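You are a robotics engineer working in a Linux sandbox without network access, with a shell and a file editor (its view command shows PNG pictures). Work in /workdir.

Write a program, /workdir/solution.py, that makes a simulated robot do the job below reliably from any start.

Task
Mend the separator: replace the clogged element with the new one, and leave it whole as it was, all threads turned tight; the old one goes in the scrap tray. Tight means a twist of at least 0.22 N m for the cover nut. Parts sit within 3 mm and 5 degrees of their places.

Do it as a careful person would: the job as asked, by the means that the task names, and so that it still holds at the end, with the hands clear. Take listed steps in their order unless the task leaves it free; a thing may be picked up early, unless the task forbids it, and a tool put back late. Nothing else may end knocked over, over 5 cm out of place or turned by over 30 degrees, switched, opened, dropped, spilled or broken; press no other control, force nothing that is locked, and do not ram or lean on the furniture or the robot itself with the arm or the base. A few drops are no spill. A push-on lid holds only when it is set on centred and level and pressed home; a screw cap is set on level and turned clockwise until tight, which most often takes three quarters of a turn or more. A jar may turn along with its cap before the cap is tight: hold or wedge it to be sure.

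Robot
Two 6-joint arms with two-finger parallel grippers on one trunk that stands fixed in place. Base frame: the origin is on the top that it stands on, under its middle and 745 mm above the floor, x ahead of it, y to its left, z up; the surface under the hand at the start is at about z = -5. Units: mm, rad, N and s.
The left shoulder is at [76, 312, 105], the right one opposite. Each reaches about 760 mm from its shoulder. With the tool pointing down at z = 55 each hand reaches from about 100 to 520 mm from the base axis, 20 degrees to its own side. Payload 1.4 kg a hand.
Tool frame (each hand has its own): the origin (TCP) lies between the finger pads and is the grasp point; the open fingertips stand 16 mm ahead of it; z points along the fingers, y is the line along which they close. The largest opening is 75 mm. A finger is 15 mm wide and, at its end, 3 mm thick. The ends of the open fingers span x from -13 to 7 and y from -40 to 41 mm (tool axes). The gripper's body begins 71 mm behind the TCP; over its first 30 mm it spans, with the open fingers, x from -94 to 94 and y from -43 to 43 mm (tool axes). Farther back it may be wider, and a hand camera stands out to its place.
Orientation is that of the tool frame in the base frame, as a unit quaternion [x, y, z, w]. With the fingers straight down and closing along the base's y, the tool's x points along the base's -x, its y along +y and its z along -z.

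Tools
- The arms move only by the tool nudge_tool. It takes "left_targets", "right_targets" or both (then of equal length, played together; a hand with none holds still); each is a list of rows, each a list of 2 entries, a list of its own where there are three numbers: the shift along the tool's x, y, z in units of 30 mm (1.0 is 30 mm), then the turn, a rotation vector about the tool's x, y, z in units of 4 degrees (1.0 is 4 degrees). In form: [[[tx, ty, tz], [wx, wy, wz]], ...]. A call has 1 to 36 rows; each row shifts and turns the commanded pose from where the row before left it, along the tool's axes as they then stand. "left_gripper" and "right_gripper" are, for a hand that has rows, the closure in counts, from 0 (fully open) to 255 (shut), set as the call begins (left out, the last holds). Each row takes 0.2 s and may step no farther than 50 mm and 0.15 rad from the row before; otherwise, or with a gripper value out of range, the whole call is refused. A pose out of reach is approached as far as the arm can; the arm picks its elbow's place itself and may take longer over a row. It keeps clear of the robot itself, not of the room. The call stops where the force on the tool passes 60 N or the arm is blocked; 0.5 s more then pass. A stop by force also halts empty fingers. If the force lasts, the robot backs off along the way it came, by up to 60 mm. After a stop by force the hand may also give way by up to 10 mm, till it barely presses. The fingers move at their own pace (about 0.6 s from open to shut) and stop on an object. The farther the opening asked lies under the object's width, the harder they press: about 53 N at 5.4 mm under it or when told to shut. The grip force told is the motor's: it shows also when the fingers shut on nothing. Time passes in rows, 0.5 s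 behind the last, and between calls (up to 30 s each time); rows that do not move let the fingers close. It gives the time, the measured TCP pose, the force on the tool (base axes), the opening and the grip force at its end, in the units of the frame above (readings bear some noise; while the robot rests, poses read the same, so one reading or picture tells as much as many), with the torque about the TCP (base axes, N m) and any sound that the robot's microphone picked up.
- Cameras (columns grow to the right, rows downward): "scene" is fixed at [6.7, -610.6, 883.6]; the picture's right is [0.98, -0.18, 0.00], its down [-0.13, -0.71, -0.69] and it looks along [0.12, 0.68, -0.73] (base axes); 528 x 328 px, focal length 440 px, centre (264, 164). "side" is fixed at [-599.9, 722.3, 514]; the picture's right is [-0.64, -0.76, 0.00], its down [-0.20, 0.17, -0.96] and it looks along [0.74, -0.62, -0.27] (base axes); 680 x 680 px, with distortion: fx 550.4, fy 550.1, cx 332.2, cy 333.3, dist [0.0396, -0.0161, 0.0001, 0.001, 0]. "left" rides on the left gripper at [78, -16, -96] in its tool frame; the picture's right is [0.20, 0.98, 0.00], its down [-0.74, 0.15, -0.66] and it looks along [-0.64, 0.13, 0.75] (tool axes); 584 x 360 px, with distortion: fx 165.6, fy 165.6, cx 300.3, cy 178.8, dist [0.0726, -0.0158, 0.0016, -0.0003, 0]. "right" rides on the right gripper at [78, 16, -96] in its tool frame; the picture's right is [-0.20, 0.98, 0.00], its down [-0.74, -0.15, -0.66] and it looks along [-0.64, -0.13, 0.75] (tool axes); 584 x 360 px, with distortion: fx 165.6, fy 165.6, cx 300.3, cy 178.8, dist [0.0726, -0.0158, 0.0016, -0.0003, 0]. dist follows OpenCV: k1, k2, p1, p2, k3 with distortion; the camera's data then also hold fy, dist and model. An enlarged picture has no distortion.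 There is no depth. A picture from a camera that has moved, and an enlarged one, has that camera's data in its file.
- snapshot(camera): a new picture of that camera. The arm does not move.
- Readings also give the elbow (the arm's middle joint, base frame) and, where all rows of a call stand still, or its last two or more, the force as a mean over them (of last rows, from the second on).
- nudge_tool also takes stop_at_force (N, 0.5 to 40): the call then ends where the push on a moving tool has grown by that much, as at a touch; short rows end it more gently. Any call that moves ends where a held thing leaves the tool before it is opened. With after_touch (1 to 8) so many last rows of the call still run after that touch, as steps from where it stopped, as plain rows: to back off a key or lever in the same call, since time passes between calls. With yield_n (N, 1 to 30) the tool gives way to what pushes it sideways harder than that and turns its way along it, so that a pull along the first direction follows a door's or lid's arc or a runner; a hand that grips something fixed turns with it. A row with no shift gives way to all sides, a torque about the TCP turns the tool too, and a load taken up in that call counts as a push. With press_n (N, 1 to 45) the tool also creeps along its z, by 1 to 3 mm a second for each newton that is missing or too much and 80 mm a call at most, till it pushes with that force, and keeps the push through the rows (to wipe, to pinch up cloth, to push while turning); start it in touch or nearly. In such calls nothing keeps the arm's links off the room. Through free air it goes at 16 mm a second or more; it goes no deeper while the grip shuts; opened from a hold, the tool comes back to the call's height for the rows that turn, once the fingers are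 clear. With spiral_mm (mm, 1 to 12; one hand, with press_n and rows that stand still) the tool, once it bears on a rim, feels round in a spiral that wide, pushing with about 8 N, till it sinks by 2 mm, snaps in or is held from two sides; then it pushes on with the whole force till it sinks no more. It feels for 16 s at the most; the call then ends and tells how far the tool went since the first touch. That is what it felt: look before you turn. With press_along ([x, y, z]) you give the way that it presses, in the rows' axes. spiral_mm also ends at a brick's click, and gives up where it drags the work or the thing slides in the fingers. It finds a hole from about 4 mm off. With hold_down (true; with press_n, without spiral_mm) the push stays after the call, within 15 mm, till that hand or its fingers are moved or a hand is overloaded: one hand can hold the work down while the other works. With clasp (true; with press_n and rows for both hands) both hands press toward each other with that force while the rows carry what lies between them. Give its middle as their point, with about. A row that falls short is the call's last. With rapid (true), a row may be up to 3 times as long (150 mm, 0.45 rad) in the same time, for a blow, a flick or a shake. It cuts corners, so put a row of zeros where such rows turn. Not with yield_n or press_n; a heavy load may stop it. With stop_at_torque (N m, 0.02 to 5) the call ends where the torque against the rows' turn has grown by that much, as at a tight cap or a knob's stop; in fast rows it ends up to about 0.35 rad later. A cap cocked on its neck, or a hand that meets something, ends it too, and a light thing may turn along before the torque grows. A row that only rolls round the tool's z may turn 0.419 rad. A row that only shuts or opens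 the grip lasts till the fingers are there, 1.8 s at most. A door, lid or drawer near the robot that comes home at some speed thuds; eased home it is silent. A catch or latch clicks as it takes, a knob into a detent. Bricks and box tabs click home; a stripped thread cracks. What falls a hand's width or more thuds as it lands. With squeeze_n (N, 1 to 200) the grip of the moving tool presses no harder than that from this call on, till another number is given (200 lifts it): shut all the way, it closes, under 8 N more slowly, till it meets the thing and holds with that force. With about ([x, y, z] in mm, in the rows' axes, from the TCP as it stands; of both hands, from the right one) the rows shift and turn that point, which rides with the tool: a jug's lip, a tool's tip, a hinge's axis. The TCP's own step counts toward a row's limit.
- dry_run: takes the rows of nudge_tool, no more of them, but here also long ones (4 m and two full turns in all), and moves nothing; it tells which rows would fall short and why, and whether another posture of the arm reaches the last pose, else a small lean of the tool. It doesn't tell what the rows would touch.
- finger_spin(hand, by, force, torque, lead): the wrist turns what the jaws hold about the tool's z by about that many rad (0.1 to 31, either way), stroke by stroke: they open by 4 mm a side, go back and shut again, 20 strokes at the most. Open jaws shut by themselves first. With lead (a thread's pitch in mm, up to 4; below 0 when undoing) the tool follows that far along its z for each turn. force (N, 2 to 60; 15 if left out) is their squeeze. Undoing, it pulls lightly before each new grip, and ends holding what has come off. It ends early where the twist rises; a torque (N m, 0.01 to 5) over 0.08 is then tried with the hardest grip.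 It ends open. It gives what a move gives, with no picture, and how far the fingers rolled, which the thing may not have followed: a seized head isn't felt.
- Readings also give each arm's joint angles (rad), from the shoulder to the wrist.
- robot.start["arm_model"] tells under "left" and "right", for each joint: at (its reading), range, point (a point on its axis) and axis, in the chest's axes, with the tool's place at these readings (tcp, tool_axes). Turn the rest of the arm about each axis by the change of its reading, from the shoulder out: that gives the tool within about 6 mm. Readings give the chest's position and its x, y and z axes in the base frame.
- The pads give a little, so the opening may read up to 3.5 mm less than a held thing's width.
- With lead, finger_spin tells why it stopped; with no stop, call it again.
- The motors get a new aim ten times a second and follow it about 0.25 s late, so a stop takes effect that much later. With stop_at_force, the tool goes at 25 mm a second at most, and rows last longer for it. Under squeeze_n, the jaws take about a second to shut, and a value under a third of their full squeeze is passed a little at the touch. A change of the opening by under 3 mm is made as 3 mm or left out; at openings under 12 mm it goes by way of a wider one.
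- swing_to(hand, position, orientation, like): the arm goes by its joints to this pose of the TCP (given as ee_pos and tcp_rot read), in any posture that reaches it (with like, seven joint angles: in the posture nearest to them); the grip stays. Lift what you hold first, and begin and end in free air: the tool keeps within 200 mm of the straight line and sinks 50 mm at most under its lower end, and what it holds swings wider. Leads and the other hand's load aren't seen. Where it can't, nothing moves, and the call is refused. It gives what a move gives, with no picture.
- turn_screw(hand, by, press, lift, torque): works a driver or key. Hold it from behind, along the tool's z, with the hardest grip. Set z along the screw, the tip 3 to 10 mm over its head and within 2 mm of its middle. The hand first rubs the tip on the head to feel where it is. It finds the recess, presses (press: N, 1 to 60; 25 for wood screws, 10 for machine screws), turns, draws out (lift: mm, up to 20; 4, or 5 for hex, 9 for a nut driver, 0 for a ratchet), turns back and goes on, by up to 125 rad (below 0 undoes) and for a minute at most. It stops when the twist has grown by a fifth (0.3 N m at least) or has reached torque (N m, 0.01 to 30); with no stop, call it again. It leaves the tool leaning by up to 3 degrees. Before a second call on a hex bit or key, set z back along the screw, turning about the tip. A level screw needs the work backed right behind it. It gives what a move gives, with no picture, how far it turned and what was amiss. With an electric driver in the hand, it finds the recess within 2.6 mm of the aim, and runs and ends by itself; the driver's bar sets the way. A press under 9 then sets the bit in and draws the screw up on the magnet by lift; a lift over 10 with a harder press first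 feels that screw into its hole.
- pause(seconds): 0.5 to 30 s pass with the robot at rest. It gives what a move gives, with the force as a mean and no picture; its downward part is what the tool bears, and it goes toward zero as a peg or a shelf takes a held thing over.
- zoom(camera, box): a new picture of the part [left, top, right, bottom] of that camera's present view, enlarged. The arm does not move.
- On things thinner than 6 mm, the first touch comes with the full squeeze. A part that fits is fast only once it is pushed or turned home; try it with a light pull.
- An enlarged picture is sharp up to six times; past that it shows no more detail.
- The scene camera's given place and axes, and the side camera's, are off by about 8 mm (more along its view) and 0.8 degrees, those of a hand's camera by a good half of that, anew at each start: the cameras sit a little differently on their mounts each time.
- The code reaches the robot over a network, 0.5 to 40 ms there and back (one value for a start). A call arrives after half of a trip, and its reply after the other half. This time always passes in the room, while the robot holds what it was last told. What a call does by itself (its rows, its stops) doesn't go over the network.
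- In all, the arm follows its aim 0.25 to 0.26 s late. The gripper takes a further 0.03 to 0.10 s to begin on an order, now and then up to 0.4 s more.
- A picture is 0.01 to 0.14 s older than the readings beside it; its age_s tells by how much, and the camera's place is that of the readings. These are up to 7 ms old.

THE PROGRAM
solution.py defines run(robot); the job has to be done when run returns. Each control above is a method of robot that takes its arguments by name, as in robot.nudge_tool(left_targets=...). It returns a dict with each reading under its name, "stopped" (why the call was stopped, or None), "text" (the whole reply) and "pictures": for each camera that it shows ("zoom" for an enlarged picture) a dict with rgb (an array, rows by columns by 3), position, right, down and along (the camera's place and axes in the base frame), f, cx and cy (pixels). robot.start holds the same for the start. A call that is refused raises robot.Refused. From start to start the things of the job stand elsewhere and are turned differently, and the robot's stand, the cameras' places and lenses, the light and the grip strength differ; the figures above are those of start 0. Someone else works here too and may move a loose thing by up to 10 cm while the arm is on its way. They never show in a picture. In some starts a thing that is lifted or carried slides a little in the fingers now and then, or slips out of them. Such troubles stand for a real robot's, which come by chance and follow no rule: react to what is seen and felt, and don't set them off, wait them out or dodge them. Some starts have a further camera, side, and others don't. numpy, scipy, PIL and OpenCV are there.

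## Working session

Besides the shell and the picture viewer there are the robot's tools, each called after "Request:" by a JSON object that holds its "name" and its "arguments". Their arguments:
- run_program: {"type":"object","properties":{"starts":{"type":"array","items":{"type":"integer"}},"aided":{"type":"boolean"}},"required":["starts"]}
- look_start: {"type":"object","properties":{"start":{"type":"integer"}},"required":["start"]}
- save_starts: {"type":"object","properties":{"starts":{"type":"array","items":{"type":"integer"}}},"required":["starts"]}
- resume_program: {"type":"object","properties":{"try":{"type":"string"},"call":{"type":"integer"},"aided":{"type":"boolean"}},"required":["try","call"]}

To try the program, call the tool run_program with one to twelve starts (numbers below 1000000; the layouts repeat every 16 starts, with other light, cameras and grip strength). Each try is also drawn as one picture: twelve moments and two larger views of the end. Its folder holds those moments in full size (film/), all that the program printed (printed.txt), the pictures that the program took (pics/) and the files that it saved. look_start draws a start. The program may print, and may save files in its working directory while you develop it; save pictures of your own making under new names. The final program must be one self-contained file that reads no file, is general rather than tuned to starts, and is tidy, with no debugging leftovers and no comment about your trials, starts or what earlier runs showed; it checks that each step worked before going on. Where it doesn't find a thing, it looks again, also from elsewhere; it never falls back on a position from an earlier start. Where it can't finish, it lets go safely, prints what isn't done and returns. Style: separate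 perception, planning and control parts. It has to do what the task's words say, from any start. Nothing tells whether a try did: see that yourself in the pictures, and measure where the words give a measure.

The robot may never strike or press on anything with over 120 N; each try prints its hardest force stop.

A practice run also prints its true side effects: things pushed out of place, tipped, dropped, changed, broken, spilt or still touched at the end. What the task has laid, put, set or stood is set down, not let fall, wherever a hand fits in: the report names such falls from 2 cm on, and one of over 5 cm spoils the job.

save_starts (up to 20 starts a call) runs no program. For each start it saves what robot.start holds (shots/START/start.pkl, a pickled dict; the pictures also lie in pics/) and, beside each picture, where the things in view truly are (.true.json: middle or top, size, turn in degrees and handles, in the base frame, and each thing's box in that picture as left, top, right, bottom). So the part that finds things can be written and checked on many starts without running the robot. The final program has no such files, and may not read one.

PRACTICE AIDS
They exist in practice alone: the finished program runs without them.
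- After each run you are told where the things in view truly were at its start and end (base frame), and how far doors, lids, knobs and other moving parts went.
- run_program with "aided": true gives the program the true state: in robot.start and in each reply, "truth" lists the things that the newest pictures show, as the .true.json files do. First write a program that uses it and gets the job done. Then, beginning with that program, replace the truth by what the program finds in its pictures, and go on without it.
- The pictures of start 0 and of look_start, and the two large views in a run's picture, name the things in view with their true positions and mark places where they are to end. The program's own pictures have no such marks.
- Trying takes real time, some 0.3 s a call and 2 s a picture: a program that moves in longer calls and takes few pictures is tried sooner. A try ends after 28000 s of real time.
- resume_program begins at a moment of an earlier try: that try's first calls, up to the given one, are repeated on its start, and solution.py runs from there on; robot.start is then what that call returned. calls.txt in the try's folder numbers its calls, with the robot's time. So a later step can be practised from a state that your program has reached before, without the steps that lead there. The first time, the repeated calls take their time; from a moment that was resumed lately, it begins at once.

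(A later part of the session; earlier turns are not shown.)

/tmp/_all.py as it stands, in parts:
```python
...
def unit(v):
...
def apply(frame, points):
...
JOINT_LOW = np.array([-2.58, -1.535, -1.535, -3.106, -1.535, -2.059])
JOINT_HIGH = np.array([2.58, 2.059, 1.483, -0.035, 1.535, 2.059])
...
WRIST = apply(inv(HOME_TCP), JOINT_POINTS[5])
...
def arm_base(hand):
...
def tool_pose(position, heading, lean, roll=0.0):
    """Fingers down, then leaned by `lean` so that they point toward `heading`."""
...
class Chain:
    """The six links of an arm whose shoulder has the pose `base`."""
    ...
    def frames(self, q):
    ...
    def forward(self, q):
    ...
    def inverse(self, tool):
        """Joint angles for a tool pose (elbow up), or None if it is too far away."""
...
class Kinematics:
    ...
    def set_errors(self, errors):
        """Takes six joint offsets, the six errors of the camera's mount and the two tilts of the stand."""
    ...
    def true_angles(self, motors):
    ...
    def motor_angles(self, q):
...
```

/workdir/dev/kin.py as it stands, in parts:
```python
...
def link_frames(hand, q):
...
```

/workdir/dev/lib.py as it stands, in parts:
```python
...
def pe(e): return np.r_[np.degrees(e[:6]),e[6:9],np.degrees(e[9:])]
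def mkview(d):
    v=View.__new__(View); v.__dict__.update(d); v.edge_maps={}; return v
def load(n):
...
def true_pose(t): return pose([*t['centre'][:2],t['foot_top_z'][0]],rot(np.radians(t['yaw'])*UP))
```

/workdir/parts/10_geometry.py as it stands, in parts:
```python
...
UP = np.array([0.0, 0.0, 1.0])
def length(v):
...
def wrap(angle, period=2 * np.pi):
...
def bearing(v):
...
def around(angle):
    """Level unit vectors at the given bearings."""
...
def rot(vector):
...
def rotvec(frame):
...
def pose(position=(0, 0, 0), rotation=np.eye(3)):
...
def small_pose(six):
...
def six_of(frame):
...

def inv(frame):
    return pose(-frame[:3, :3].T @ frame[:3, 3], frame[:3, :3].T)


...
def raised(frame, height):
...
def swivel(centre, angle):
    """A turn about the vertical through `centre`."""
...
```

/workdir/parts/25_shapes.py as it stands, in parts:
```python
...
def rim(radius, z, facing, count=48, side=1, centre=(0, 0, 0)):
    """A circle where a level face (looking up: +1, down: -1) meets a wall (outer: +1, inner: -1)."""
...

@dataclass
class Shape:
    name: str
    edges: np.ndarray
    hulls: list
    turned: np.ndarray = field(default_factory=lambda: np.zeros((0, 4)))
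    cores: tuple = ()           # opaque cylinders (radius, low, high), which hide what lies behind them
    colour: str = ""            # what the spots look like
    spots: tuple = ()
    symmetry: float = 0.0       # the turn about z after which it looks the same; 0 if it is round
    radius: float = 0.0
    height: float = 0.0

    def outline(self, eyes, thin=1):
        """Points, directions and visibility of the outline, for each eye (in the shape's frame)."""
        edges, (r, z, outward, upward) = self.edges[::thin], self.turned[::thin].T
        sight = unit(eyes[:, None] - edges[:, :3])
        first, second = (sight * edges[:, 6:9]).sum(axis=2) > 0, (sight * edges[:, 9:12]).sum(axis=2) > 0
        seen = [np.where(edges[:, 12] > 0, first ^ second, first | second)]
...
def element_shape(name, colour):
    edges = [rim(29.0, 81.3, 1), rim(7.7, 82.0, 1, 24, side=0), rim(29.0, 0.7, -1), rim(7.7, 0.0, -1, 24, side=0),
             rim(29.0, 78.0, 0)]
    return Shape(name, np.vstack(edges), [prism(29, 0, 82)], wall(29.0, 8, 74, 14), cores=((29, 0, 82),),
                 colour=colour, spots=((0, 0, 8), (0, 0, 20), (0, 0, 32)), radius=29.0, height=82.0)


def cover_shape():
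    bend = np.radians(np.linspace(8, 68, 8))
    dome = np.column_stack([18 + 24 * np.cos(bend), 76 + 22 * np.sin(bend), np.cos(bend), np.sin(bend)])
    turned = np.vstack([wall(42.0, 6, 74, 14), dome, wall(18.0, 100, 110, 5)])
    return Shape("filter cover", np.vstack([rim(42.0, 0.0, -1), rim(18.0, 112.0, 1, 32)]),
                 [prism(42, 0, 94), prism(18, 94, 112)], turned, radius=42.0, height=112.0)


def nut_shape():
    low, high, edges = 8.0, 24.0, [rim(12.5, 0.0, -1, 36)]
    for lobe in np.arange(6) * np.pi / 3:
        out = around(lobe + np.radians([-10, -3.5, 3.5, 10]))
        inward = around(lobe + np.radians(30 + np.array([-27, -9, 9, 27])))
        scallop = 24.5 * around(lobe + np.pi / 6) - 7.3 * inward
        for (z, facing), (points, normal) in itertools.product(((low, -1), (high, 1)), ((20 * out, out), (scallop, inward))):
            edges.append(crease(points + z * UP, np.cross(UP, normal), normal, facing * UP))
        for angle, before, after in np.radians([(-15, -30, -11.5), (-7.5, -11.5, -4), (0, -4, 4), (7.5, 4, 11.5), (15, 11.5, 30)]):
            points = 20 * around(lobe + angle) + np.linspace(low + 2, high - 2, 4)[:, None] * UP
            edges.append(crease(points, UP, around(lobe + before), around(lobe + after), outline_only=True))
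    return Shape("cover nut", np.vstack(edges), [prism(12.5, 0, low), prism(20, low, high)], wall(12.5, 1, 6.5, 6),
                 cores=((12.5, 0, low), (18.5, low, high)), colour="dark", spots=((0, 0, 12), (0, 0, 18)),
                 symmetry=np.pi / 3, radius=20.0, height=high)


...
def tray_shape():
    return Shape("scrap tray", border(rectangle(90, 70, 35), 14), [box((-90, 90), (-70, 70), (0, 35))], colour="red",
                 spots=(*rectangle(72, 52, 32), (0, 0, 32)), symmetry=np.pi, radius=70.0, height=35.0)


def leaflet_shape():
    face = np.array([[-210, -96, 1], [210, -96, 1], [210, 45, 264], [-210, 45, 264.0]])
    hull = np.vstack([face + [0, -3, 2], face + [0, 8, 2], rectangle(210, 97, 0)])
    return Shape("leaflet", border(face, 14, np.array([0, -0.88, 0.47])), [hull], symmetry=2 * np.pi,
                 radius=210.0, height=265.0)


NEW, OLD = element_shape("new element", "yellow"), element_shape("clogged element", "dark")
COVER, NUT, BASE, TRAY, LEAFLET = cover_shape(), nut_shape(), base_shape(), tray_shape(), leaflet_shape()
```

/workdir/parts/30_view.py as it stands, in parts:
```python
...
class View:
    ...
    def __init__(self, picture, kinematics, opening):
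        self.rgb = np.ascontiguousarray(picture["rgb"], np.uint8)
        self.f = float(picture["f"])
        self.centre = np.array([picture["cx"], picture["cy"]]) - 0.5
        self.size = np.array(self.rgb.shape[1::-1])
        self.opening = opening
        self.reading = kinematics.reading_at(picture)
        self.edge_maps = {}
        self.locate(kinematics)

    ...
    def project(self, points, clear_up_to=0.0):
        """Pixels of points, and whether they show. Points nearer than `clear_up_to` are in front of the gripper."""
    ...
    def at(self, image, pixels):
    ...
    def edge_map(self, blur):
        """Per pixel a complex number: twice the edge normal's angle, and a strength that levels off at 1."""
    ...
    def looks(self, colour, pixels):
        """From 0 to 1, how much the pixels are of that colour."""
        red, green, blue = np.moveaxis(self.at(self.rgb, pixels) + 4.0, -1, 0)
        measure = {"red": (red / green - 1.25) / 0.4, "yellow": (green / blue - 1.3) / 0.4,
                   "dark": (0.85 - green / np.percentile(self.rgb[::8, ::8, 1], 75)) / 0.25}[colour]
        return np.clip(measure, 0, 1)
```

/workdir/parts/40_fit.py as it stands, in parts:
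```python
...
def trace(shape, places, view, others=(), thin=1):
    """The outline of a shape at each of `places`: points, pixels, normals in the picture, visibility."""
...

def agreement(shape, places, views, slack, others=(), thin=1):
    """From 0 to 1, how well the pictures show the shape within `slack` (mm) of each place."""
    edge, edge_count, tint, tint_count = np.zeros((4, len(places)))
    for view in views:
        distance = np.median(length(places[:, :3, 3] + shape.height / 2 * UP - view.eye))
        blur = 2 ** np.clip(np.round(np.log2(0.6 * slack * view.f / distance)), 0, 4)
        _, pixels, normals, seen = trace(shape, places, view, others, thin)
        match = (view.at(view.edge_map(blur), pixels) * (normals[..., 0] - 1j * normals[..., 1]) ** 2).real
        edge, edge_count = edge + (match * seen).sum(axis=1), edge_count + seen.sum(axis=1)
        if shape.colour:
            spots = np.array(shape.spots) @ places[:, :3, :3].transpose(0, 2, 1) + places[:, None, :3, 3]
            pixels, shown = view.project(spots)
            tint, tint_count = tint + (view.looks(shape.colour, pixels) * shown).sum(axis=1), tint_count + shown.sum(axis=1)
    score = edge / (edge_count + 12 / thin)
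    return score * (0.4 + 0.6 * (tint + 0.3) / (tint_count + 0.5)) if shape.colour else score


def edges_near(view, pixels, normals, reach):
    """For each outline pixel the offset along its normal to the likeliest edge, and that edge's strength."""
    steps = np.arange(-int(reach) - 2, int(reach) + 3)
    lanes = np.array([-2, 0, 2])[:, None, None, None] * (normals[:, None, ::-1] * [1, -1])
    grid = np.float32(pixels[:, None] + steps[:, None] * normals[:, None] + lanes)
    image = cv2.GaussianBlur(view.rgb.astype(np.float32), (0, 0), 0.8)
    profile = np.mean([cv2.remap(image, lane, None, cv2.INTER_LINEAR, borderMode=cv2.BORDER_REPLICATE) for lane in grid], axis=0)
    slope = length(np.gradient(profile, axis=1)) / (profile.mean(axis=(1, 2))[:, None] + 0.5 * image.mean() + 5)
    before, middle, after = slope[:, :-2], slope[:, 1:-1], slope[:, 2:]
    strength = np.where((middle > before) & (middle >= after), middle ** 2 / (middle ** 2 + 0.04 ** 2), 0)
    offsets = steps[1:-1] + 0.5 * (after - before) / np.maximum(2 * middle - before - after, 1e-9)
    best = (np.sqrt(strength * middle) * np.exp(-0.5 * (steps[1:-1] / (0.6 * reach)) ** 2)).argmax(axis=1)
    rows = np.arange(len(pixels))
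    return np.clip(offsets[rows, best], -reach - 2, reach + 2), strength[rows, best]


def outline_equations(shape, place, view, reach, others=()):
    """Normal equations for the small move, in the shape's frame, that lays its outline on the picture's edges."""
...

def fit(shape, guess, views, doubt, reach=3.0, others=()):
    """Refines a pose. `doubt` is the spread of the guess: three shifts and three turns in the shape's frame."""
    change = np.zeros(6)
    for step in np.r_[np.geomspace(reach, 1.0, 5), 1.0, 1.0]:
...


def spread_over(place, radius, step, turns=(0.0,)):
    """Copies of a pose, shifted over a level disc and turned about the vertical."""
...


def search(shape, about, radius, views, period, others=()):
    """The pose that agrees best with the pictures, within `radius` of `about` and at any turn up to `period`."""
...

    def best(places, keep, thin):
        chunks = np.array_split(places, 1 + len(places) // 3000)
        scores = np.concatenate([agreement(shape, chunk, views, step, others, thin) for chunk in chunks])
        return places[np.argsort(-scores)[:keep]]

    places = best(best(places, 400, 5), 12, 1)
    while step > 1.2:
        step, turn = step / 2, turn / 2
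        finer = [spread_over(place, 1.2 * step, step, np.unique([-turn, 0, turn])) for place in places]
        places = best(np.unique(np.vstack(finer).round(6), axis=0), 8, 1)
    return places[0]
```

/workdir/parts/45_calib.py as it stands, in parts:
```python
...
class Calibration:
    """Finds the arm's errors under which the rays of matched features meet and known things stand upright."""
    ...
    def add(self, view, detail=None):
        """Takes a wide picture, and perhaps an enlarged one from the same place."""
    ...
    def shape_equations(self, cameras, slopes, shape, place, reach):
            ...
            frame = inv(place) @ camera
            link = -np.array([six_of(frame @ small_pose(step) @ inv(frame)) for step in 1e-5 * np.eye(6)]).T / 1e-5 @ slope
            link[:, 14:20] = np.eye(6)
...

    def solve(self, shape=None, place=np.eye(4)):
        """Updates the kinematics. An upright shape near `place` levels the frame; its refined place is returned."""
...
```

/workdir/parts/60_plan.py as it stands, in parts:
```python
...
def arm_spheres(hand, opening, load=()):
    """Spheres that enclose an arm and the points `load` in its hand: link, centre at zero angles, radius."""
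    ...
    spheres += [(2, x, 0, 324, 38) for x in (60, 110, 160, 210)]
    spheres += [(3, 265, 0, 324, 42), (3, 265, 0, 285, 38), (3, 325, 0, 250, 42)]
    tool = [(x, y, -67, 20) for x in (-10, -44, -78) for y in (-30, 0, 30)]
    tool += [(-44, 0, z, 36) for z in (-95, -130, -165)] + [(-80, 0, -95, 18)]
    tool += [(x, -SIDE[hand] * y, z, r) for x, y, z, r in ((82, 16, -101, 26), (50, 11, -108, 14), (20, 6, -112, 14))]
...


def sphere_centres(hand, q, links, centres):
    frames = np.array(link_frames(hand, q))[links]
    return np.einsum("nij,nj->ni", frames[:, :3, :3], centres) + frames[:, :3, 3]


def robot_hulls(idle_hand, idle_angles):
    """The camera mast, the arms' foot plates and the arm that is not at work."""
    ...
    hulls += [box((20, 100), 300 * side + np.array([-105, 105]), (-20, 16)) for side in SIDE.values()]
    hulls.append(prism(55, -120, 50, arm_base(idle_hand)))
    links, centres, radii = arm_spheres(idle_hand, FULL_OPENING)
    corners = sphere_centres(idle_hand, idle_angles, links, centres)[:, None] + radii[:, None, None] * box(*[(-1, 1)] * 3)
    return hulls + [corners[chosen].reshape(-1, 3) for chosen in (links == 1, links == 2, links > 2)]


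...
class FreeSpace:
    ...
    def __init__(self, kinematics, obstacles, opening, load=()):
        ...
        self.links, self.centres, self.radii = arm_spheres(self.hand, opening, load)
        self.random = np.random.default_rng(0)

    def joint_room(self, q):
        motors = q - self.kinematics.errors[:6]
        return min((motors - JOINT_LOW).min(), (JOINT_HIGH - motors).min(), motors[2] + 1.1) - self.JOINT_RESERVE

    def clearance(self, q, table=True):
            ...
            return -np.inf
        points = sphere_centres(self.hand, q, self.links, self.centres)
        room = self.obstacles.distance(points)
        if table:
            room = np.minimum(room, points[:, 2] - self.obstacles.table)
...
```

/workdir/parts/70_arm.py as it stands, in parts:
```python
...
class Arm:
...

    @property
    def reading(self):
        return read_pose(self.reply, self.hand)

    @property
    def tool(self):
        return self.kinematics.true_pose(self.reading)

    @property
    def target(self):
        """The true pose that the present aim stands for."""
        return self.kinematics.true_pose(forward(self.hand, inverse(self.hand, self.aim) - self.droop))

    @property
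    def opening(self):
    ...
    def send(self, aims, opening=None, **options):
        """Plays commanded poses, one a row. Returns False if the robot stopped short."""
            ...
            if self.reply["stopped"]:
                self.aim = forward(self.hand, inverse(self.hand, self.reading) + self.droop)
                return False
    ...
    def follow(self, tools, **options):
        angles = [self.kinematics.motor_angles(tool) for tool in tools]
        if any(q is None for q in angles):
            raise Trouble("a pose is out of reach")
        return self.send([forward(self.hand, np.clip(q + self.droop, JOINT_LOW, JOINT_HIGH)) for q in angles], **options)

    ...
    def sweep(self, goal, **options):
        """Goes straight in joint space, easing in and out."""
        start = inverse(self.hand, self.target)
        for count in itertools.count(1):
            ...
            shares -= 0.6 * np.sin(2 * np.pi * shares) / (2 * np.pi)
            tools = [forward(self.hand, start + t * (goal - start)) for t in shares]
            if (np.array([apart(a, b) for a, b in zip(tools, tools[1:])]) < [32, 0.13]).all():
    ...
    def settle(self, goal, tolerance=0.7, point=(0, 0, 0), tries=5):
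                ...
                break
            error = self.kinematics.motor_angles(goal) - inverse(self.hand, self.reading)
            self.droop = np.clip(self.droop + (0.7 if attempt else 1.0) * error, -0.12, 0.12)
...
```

View /workdir/v/a.png

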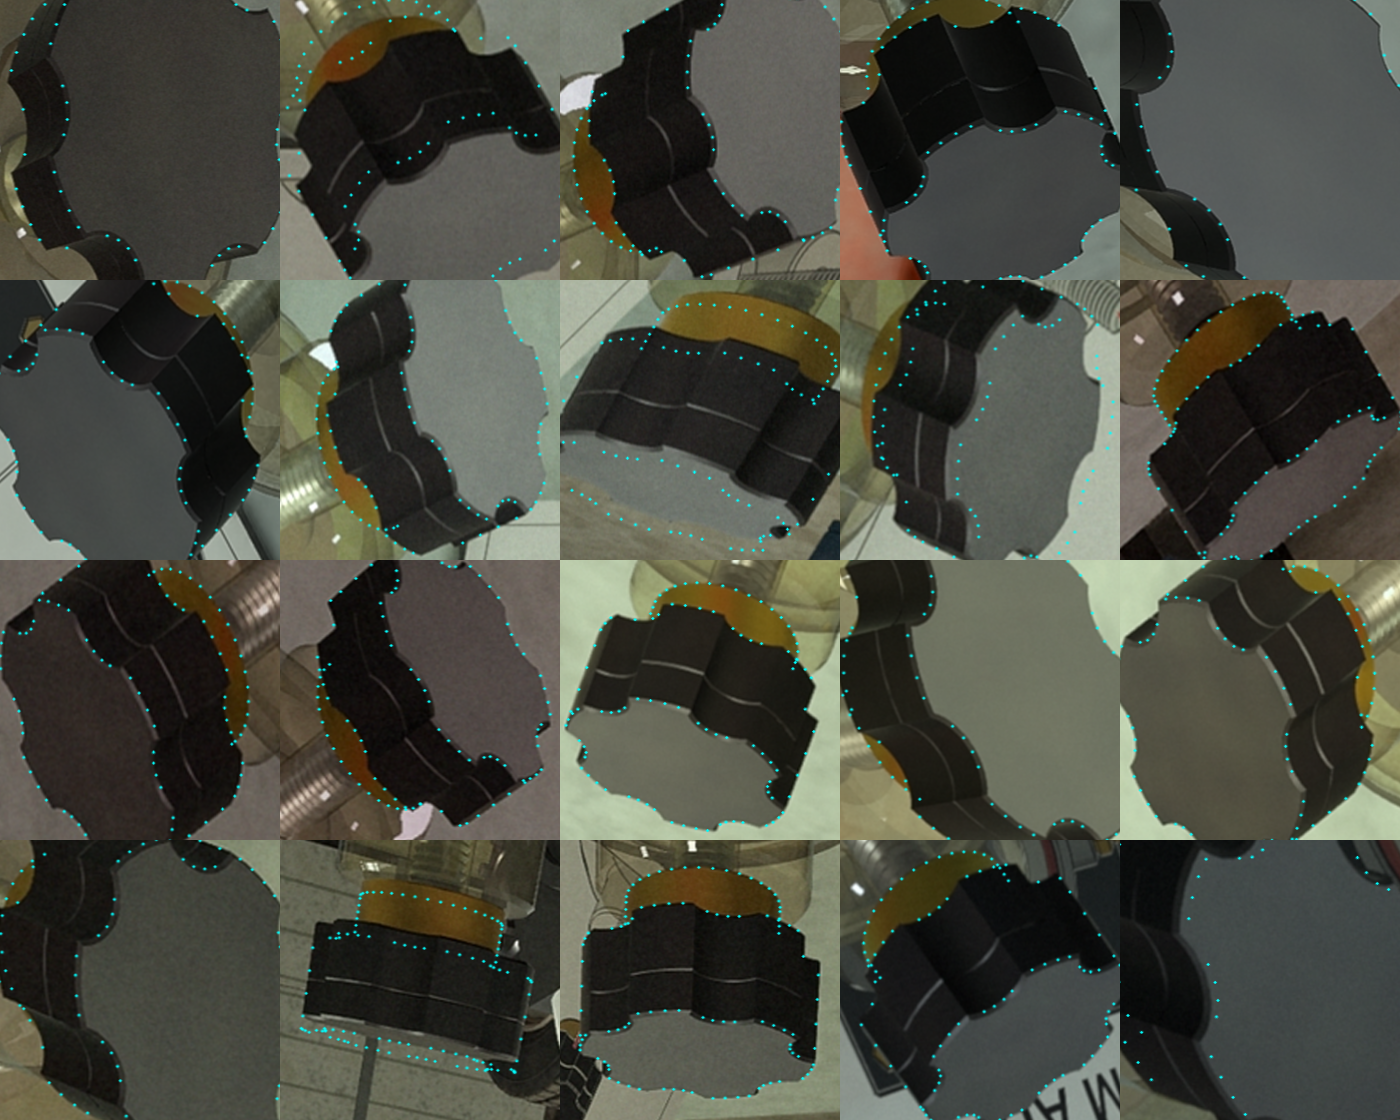

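```bash
cd /workdir && python - <<'E'
s=open('parts/10_geometry.py').read()
s=s.replace('def inv(frame)','''def adjoint(frame):
    """Turns small moves in a frame's axes into the same moves in its parent's axes."""
    turn = frame[:3, :3]
    return np.block([[turn, np.cross(frame[:3, 3], turn.T).T], [np.zeros((3, 3)), turn]])


def inv(frame)''')
open('parts/10_geometry.py','w').write(s)

s=open('parts/45_calib.py').read()
s=s.replace("-np.array([six_of(frame @ small_pose(step) @ inv(frame)) for step in 1e-5 * np.eye(6)]).T / 1e-5 @ slope","-adjoint(frame) @ slope")
open('parts/45_calib.py','w').write(s)

s=open('parts/25_shapes.py').read()
s=s.replace("@dataclass\nclass Shape","@dataclass(eq=False)\nclass Shape")
s=s.replace("low, high, edges = 8.0, 24.0, [rim(12.5, 0.0, -1, 36)]","low, high, edges = 8.2, 23.6, [rim(12.9, 0.0, -1, 36)]").replace("24.5 * around(lobe + np.pi / 6) - 7.3 * inward","22.4 * around(lobe + np.pi / 6) - 5.9 * inward").replace("[-27, -9, 9, 27]","[-42, -14, 14, 42]").replace("(20 * out, out)","(19.8 * out, out)").replace("points = 20 * around","points = 19.9 * around").replace("12.5","12.9").replace("(18.5, low, high)","(17.3, low, high)").replace("radius=20.0, height=high","radius=20.0, height=24.0")
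s=s.replace('''[hull], symmetry=2 * np.pi,
                 radius''','''[hull], colour="pale",
                 spots=tuple(0.9 * face + 0.1 * face.mean(axis=0)), symmetry=2 * np.pi, radius''')
open('parts/25_shapes.py','w').write(s)

s=open('parts/30_view.py').read()
a=s.index("        measure = {"); b=s.index("        return np.clip(measure")
s=s[:a]+'''        measure = {"red": lambda: (red / green - 1.25) / 0.4, "yellow": lambda: (green / blue - 1.3) / 0.4,
                   "dark": lambda: (0.85 - green / self.light) / 0.25, "pale": lambda: (green / self.light - 0.55) / 0.3}[colour]()
'''+s[b:]
s=s.replace("        self.opening = opening\n","        self.light = np.percentile(self.rgb[::8, ::8, 1], 75) + 4.0\n        self.opening = opening\n")
open('parts/30_view.py','w').write(s)

s=open('parts/40_fit.py').read()
a=s.index("def agreement"); b=s.index("def edges_near")
s=s[:a]+'''def colour_agreement(shape, places, views):
    """From 0 to 1, how well the pictures have the shape's colour at each place."""
    if not shape.colour:
        return np.ones(len(places))
    spots = np.array(shape.spots) @ places[:, :3, :3].transpose(0, 2, 1) + places[:, None, :3, 3]
    total, count = 0.3, 0.5
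    for view in views:
        pixels, shown = view.project(spots)
        total, count = total + (view.looks(shape.colour, pixels) * shown).sum(axis=1), count + shown.sum(axis=1)
    return total / count


def edge_agreement(shape, places, views, slack, others=(), thin=1):
    """From 0 to 1, how well the pictures show the shape's outline within `slack` (mm) of each place."""
    total, count = 0.0, 0.0
    for view in views:
        distance = np.median(length(places[:, :3, 3] + shape.height / 2 * UP - view.eye))
        blur = 2 ** np.clip(np.round(np.log2(0.6 * slack * view.f / distance)), 0, 4)
        _, pixels, normals, seen = trace(shape, places, view, others, thin)
        match = (view.at(view.edge_map(blur), pixels) * (normals[..., 0] - 1j * normals[..., 1]) ** 2).real
        total, count = total + (match * seen).sum(axis=1), count + seen.sum(axis=1) + 0.1 * seen.shape[1]
    return total / count


'''+s[b:]
a=s.index("def fit("); b=s.index("def spread_over")
s=s[:a]+'''def home_in(shape, guess, views, doubt, others):
    """A coarse-to-fine random search for the move that explains the pictures, in multiples of `doubt`."""
    random, corners = np.random.default_rng(0), np.vstack(shape.hulls)
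    effect = np.array([length(move[:3] + np.cross(move[3:], corners)).mean() for move in doubt.T]) + 1e-9
    best, slack = np.zeros((1, len(effect))), effect.max() / 2
    tries = 1.3 * random.normal(size=(int(np.clip(100 * effect.max(), 200, 2000)), len(effect)))
    while slack > 0.5:
        tries = np.vstack([best, tries])
        places = guess @ np.array([small_pose(move) for move in tries @ doubt.T])
        scores = edge_agreement(shape, places, views, slack + 0.4, others, thin=2) - 0.003 * (tries ** 2).sum(axis=1)
        best, slack = tries[np.argsort(-scores)[:8]], 0.65 * slack
        tries = np.repeat(best, 25, axis=0) + random.normal(size=(200, len(effect))) * np.minimum(0.5, slack / effect)
    return best[0]


def fit(shape, guess, views, doubt, others=()):
    """Refines a pose. The columns of `doubt` are the likely errors of the guess, as moves in the shape's frame."""
    amounts = home_in(shape, guess, views, doubt, others)
    for reach in (2.5, 2.0, 1.5, 1.2, 1.0, 0.8, 0.8):
        normal, pull = np.eye(len(amounts)), -amounts
        for view in views:
            more_normal, more_pull = outline_equations(shape, guess @ small_pose(doubt @ amounts), view, reach, others)
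            normal, pull = normal + doubt.T @ more_normal @ doubt, pull + doubt.T @ more_pull
        amounts = amounts + np.linalg.solve(normal, pull)
    return guess @ small_pose(doubt @ amounts)


def doubt_of(sideways, upward, tilt=0.0, turn=0.0):
    return np.diag([sideways, sideways, upward, tilt, tilt, turn])


'''+s[b:]
a=s.index("    def best(places")
s=s[:a]+'''    def best(places, keep, thin):
        scores = [colour_agreement(shape, chunk, views) if thin is None else
                  edge_agreement(shape, chunk, views, step, others, thin) * (0.6 + colour_agreement(shape, chunk, views))
                  for chunk in np.array_split(places, 1 + len(places) // 3000)]
        return places[np.argsort(-np.concatenate(scores))[:keep]]

    if shape.colour:
        places = best(places, 15000, None)
    places = best(best(places, 400, 5), 12, 1)
    while step > 1.2:
        step, turn = step / 2, turn / 2
        finer = [spread_over(place, 1.2 * step, step, np.unique([-turn, 0, turn])) for place in places]
        places = best(np.unique(np.vstack(finer).round(6), axis=0), 8, 1)
    return places[0]


'''
open('parts/40_fit.py','w').write(s)
E
cat > dev/t9.py <<'E'
from lib import *
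for n in [int(a) for a in sys.argv[1:]]:
    D=load(n); V=D['survey']; k=D['k']; k.set_errors(np.zeros(14)); c=Calibration(k)
    for v in V: c.add(v)
    c.solve(); out=[]; z=-5
    for sh,nm,dz in [(BASE,'filter cover',0),(NEW,'new element',0),(TRAY,'scrap tray',0),(LEAFLET,'leaflet',0)]:
        t=time.time(); P=search(sh,pose([300,-50,z]),480,V,sh.symmetry)
        P=fit(sh,P,V,doubt_of(4,6,0.01,.03))
        T=true_pose(D['truth'][nm]); 
        if sh is BASE: P=c.solve(BASE,pose(P[:3,3],rot(bearing(P[:3,0])*UP))); z=P[2,3]; g=bearing(P[:3,3]-arm_base('right'))-bearing(T[:3,3]-arm_base('right')); T=raised(T,-43)
        T=swivel(arm_base('right'),g)@T
        out.append(f"{(P-T)[:3,3].round(0)} {np.degrees(wrap(rotvec(inv(T)@P)[2],sh.symmetry or 1e-9)):.0f} s{edge_agreement(sh,P[None],V,2)[0]:.2f} c{colour_agreement(sh,np.array([P,T]),V)} {time.time()-t:.0f}s")
    print(n,round(np.degrees(g),1),pe(k.errors)[12:],' | '.join(out),flush=True)
E
cd dev && export OMP_NUM_THREADS=1 OPENBLAS_NUM_THREADS=1; (python t9.py 0 2 9 > /tmp/o1 &  python t9.py 12 13 14 15 >/tmp/o2; wait; cat /tmp/o1 /tmp/o2)
```

```text
Traceback (most recent call last):
  File "/workdir/dev/t9.py", line 7, in <module>
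    t=time.time(); P=search(sh,pose([300,-50,z]),480,V,sh.symmetry)
                     ~~~~~~^^^^^^^^^^^^^^^^^^^^^^^^^^^^^^^^^^^^^^^^
  File "/tmp/_all.py", line 580, in search
    places = best(places, 15000, None)
  File "/tmp/_all.py", line 574, in best
    scores = [colour_agreement(shape, chunk, views) if thin is None else
              ~~~~~~~~~~~~~~~~^^^^^^^^^^^^^^^^^^^^^
  File "/tmp/_all.py", line 477, in colour_agreement
    total, count = total + (view.looks(shape.colour, pixels) * shown).sum(axis=1), count + shown.sum(axis=1)
                            ~~~~~~~~~~^^^^^^^^^^^^^^^^^^^^^^
  File "/tmp/_all.py", line 448, in looks
    measure = {"red": lambda: (red / green - 1.25) / 0.4, "yellow": lambda: (green / blue - 1.3) / 0.4,
  File "/tmp/_all.py", line 449, in <lambda>
    "dark": lambda: (0.85 - green / self.light) / 0.25, "pale": lambda: (green / self.light - 0.55) / 0.3}[colour]()
                                                                                 ^^^^^^^^^^
AttributeError: 'View' object has no attribute 'light'
Traceback (most recent call last):
  File "/workdir/dev/t9.py", line 7, in <module>
    t=time.time(); P=search(sh,pose([300,-50,z]),480,V,sh.symmetry)
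                     ~~~~~~^^^^^^^^^^^^^^^^^^^^^^^^^^^^^^^^^^^^^^^^
  File "/tmp/_all.py", line 580, in search
    places = best(places, 15000, None)
  File "/tmp/_all.py", line 574, in best
    scores = [colour_agreement(shape, chunk, views) if thin is None else
              ~~~~~~~~~~~~~~~~^^^^^^^^^^^^^^^^^^^^^
  File "/tmp/_all.py", line 477, in colour_agreement
    total, count = total + (view.looks(shape.colour, pixels) * shown).sum(axis=1), count + shown.sum(axis=1)
                            ~~~~~~~~~~^^^^^^^^^^^^^^^^^^^^^^
  File "/tmp/_all.py", line 448, in looks
    measure = {"red": lambda: (red / green - 1.25) / 0.4, "yellow": lambda: (green / blue - 1.3) / 0.4,
  File "/tmp/_all.py", line 449, in <lambda>
    "dark": lambda: (0.85 - green / self.light) / 0.25, "pale": lambda: (green / self.light - 0.55) / 0.3}[colour]()
                                                                                 ^^^^^^^^^^
AttributeError: 'View' object has no attribute 'light'
```

```bash
cd /workdir/dev && sed -i 's/v.edge_maps={}; return v/v.edge_maps={}; v.light=np.percentile(v.rgb[::8,::8,1],75)+4.0; return v/; 1s/^/import os; os.environ["OMP_NUM_THREADS"]=os.environ["OPENBLAS_NUM_THREADS"]="1"\n/' lib.py; (python t9.py 0 2 9 > /tmp/o1 &  python t9.py 12 13 14 15 >/tmp/o2; wait; cat /tmp/o1 /tmp/o2) 2>&1 | tail -20
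```

```text
0 1.7 [-0.47 -0.76] [-1. -6.  4.] -2 s0.44 c[0.79 0.78] 10s | [-10.  -1.   4.] 0 s0.54 c[0.03 0.41] 6s | [-10.  -8.  -4.] -1 s0.71 c[0.99 0.99] 3s | [  4. -15.   7.] -2 s0.67 c[0.92 0.72] 3s
2 1.4 [ 0.05 -0.82] [-4. -3.  4.] -1 s0.56 c[0.78 0.66] 10s | [-8. -2.  4.] -0 s0.47 c[0.05 0.44] 6s | [-5. -8. -2.] -1 s0.65 c[0.76 0.85] 3s | [ 0. -6.  7.] -1 s0.78 c[0.92 0.59] 3s
9 -0.5 [ 0.26 -1.13] [-0. -0.  2.] 0 s0.43 c[0.73 0.74] 10s | [-1. -1.  0.] 0 s0.63 c[0.23 0.23] 6s | [-1.  0. -1.] 1 s0.73 c[0.96 0.97] 3s | [5. 3. 5.] 1 s0.72 c[0.93 0.91] 3s
12 0.9 [ 0.31 -0.67] [-1. -3.  4.] -1 s0.47 c[0.54 0.48] 10s | [-7.  2.  3.] -0 s0.55 c[0.1  0.26] 6s | [-7. -2. -0.] -1 s0.71 c[0.94 0.99] 3s | [ 9. -9.  3.] -1 s0.51 c[0.82 0.94] 3s
13 2.0 [ 0.08 -1.34] [-1. -2.  5.] -1 s0.49 c[0.77 0.77] 10s | [-3.  2.  3.] -0 s0.57 c[0.28 0.31] 6s | [-6. -2.  3.] -1 s0.70 c[0.92 0.92] 3s | [12. -6.  5.] -1 s0.56 c[0.81 0.79] 3s
14 1.3 [-0.55 -1.34] [-0. -2.  0.] -1 s0.43 c[0.7 0.7] 10s | [-5.  0.  2.] 0 s0.65 c[0.22 0.34] 6s | [-5. -2. -4.] -2 s0.74 c[0.99 0.99] 3s | [ 4. -6.  1.] -1 s0.62 c[0.78 0.78] 3s
15 0.8 [ 0.11 -1.31] [-0. -0.  4.] -0 s0.50 c[0.64 0.65] 10s | [-1.  1.  2.] 0 s0.59 c[0.14 0.18] 5s | [-0.  1. -3.] -0 s0.67 c[0.83 0.84] 3s | [15.  6.  4.] -0 s0.49 c[0.88 0.96] 3s
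```

```bash
cd /workdir && python - <<'E'
s=open('parts/25_shapes.py').read()
s=s.replace("    spots: tuple = ()\n","    spots: tuple = ()\n    skin: float = 0.0           # spots on the axis are seen on a wall of this radius\n")
s=s.replace("spots=((0, 0, 8), (0, 0, 20), (0, 0, 32)), radius","spots=((0, 0, 20), (0, 0, 40), (0, 0, 60)), skin=28.0, radius").replace("spots=((0, 0, 12), (0, 0, 18)),\n                 sym","spots=((0, 0, 13), (0, 0, 19)),\n                 skin=17.0, sym")
open('parts/25_shapes.py','w').write(s)
s=open('parts/40_fit.py').read()
s=s.replace("        pixels, shown = view.project(spots)\n","        pixels, shown = view.project(spots + shape.skin * unit(np.cross(axes, np.cross(view.eye - spots, axes))))\n").replace("    total, count = 0.3, 0.5\n","    axes, total, count = places[:, None, :3, 2], 0.3, 0.5\n")
open('parts/40_fit.py','w').write(s)

s=open('parts/60_plan.py').read()
s=s.replace("def sphere_centres(hand, q, links, centres):\n    frames = np.array(link_frames(hand, q))[links]","def sphere_centres(chain, q, links, centres):\n    frames = np.array(chain.frames(q))[links]")
s=s.replace("def robot_hulls(idle_hand, idle_angles):","def robot_hulls(idle, idle_angles):").replace("arm_base(idle_hand)","arm_base(idle.hand)").replace("arm_spheres(idle_hand,","arm_spheres(idle.hand,").replace("sphere_centres(idle_hand,","sphere_centres(idle.true,")
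s=s.replace("self.kinematics.errors[:6]","self.kinematics.offsets").replace("sphere_centres(self.hand,","sphere_centres(self.kinematics.true,")
s=s.replace('''        room = self.obstacles.distance(points)
''','''        if (points[self.wrist] - arm_base(self.hand)) @ around(q[0]) < 45:
            return -np.inf
        room = self.obstacles.distance(points)
''').replace("        self.random = np","        self.wrist = np.argmax(self.links == 4)\n        self.random = np").replace("(3, 325, 0, 250, 42)]","(3, 325, 0, 250, 42), (4, 265, 0, 250, 36)]").replace("(-95, -130, -165)","(-95, -130)")
open('parts/60_plan.py','w').write(s)

s=open('parts/70_arm.py').read()
a=s.index("    @property\n    def target"); b=s.index("    @property\n    def opening")
s=s[:a]+'''    @property
    def motors(self):
        return self.kinematics.read.inverse(self.reading)

    @property
    def angles(self):
        """The true joint angles that the present aim stands for."""
        return self.kinematics.true_angles(self.kinematics.read.inverse(self.aim) - self.droop)

    @property
    def target(self):
        return self.kinematics.true.forward(self.angles)

'''+s[b:]
s=s.replace("forward(self.hand, inverse(self.hand, self.reading) + self.droop)","self.kinematics.read.forward(self.motors + self.droop)")
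s=s.replace('''        angles = [self.kinematics.motor_angles(tool) for tool in tools]
''','''        angles = [self.kinematics.true.inverse(tool) for tool in tools]
''').replace("        return self.send([forward(self.hand, np.clip(q + self.droop, JOINT_LOW, JOINT_HIGH)) for q in angles], **options)","        motors = [np.clip(self.kinematics.motor_angles(q) + self.droop, JOINT_LOW, JOINT_HIGH) for q in angles]\n        return self.send([self.kinematics.read.forward(q) for q in motors], **options)")
s=s.replace("start = inverse(self.hand, self.target)","start = self.angles").replace("tools = [forward(self.hand, start","tools = [self.kinematics.true.forward(start")
s=s.replace("self.kinematics.motor_angles(goal) - inverse(self.hand, self.reading)","self.kinematics.motor_angles(self.kinematics.true.inverse(goal)) - self.motors")
open('parts/70_arm.py','w').write(s)
E
cat > dev/t21.py <<'E'
from lib import *
ch=Chain(pose(arm_base('right')))
def ok(T):
    q=ch.inverse(T)
    return q is not None and min((q-JOINT_LOW).min(),(JOINT_HIGH-q).min(),q[2]+1.1)>0.1 and length((apply(T,WRIST)-arm_base('right'))[:2])>45
for z in (16,62,110,195,245,300):
    print('z',z)
    for L in (10,20,30,40,50,60,70):
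        print('  ',L,[int(max([-1]+[d for d in range(0,130,5) if all(ok(tool_pose([60+r,-300,z],np.radians(e),np.radians(L))) for e in range(0,d+1,5))])) for r in (150,200,250,300,350,400,450,505)])
E
cd dev; python t21.py; python - <<'E'
import json,glob,numpy as np
for n in range(16):
    T={}
    for f in glob.glob(f'/workdir/shots/{n}/pics/*.true.json'):
        j=json.load(open(f)); 
        for t in (j if isinstance(j,list) else j.get('things',j.values())): 
            if isinstance(t,dict): T[t['name']]=t
    c=np.array(T['filter cover']['centre'][:2]); print(n,c,round(np.hypot(*(c-[60,-300]))),round(np.hypot(*(c-[60,300]))),*[(T[k]['centre'][:2],T[k]['yaw'])[:1+(k!='new element')] if k in T else None for k in ('new element','scrap tray','leaflet')])
E
```

```text
z 16
   10 [115, 115, 115, 110, 110, 110, 110, -1]
   20 [105, 105, 105, 105, 105, 105, 105, 85]
   30 [90, 95, 95, 100, 100, 100, 100, 85]
   40 [75, 85, 90, 90, 95, 95, 95, 80]
   50 [-1, -1, 80, 85, 85, 90, 90, 80]
   60 [-1, -1, -1, 75, 80, 80, 85, 80]
   70 [-1, -1, -1, -1, 70, 75, 75, 75]
z 62
   10 [115, 115, 115, 110, 110, 110, 110, -1]
   20 [105, 105, 105, 105, 105, 105, 95, 60]
   30 [90, 95, 95, 100, 100, 100, 90, 70]
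   40 [75, 85, 90, 90, 95, 90, 85, 75]
   50 [65, 75, 80, 85, 85, 85, 80, 75]
   60 [-1, 60, 70, 75, 80, 80, 80, 75]
   70 [-1, -1, -1, -1, 70, 75, 75, 75]
z 110
   10 [105, 115, 115, 110, 110, 100, 30, -1]
   20 [90, 105, 105, 105, 100, 90, 70, 15]
   30 [75, 90, 95, 95, 90, 85, 75, 60]
   40 [65, 80, 85, 90, 85, 80, 75, 65]
   50 [55, 70, 80, 80, 80, 80, 75, 70]
   60 [-1, 60, 70, 75, 75, 75, 75, 70]
   70 [-1, -1, 60, 70, 70, 75, 75, 70]
z 195
   10 [-1, -1, -1, -1, -1, -1, -1, -1]
   20 [15, 45, 55, 55, 50, 35, -1, -1]
   30 [35, 50, 60, 65, 60, 55, 45, -1]
   40 [35, 55, 60, 65, 65, 65, 60, 45]
   50 [30, 50, 60, 65, 65, 65, 65, 55]
   60 [-1, 45, 60, 65, 65, 70, 65, 65]
   70 [-1, 40, 55, 60, 65, 65, 70, 65]
z 245
   10 [-1, -1, -1, -1, -1, -1, -1, -1]
   20 [-1, -1, -1, -1, -1, -1, -1, -1]
   30 [-1, 25, 35, 40, 40, 30, -1, -1]
   40 [20, 35, 45, 50, 55, 50, 45, 10]
   50 [20, 40, 50, 55, 60, 60, 55, 40]
   60 [-1, 40, 50, 60, 60, 60, 60, 55]
   70 [-1, 35, 50, 60, 60, 65, 65, 60]
z 300
   10 [-1, -1, -1, -1, -1, -1, -1, -1]
   20 [-1, -1, -1, -1, -1, -1, -1, -1]
   30 [-1, -1, -1, -1, -1, -1, -1, -1]
   40 [-1, 15, 25, 35, 35, 30, -1, -1]
   50 [10, 30, 40, 45, 45, 45, 40, 10]
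   60 [-1, 30, 45, 50, 55, 55, 50, 40]
   70 [-1, 35, 45, 55, 55, 60, 60, 55]
0 [127. 111.] 416 201 ([28.0, -112.0],) ([187.0, -123.0], -83.0) ([394.0, 237.0], -68.0)
1 [181.  64.] 384 265 ([37.0, -106.0],) ([212.0, -176.0], -90.0) ([456.0, 87.0], -85.0)
2 [ 236. -196.] 204 526 ([186.0, -398.0],) ([422.0, -350.0], -47.0) ([335.0, 66.0], -39.0)
3 [191. 119.] 439 223 ([51.0, -136.0],) ([204.0, -122.0], -94.0) ([433.0, 275.0], -94.0)
4 [182.  98.] 416 236 ([63.0, -80.0],) ([193.0, -143.0], -94.0) ([489.0, 79.0], -89.0)
5 [178.  53.] 372 274 ([63.0, -151.0],) ([223.0, -185.0], -86.0) ([391.0, 144.0], -87.0)
6 [142.  41.] 351 272 ([63.0, -140.0],) ([217.0, -189.0], -79.0) ([388.0, 128.0], -73.0)
7 [198.  85.] 409 255 ([49.0, -132.0],) ([206.0, -156.0], -95.0) ([434.0, 96.0], -93.0)
8 [178. -41.] 285 361 ([46.0, -148.0],) ([255.0, -270.0], -78.0) ([452.0, 132.0], -70.0)
9 [180.  40.] 361 286 ([57.0, -117.0],) ([248.0, -192.0], -81.0) ([446.0, 131.0], -68.0)
10 [145. 131.] 439 189 ([68.0, -134.0],) ([210.0, -103.0], -82.0) ([367.0, 373.0], -76.0)
11 [ 204. -165.] 197 487 ([239.0, -359.0],) ([381.0, -330.0], -50.0) ([380.0, 2.0], -54.0)
12 [196.  76.] 400 262 ([-1.0, -112.0],) ([194.0, -166.0], -98.0) ([468.0, 61.0], -107.0)
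13 [166. -26.] 294 343 ([25.0, -95.0],) ([231.0, -258.0], -82.0) ([428.0, 103.0], -86.0)
14 [189. 184.] 501 173 ([94.0, -60.0],) ([227.0, -55.0], -88.0) ([428.0, 388.0], -76.0)
15 [180. -66.] 263 385 ([65.0, -135.0],) ([214.0, -306.0], -89.0) ([383.0, 168.0], -92.0)
```

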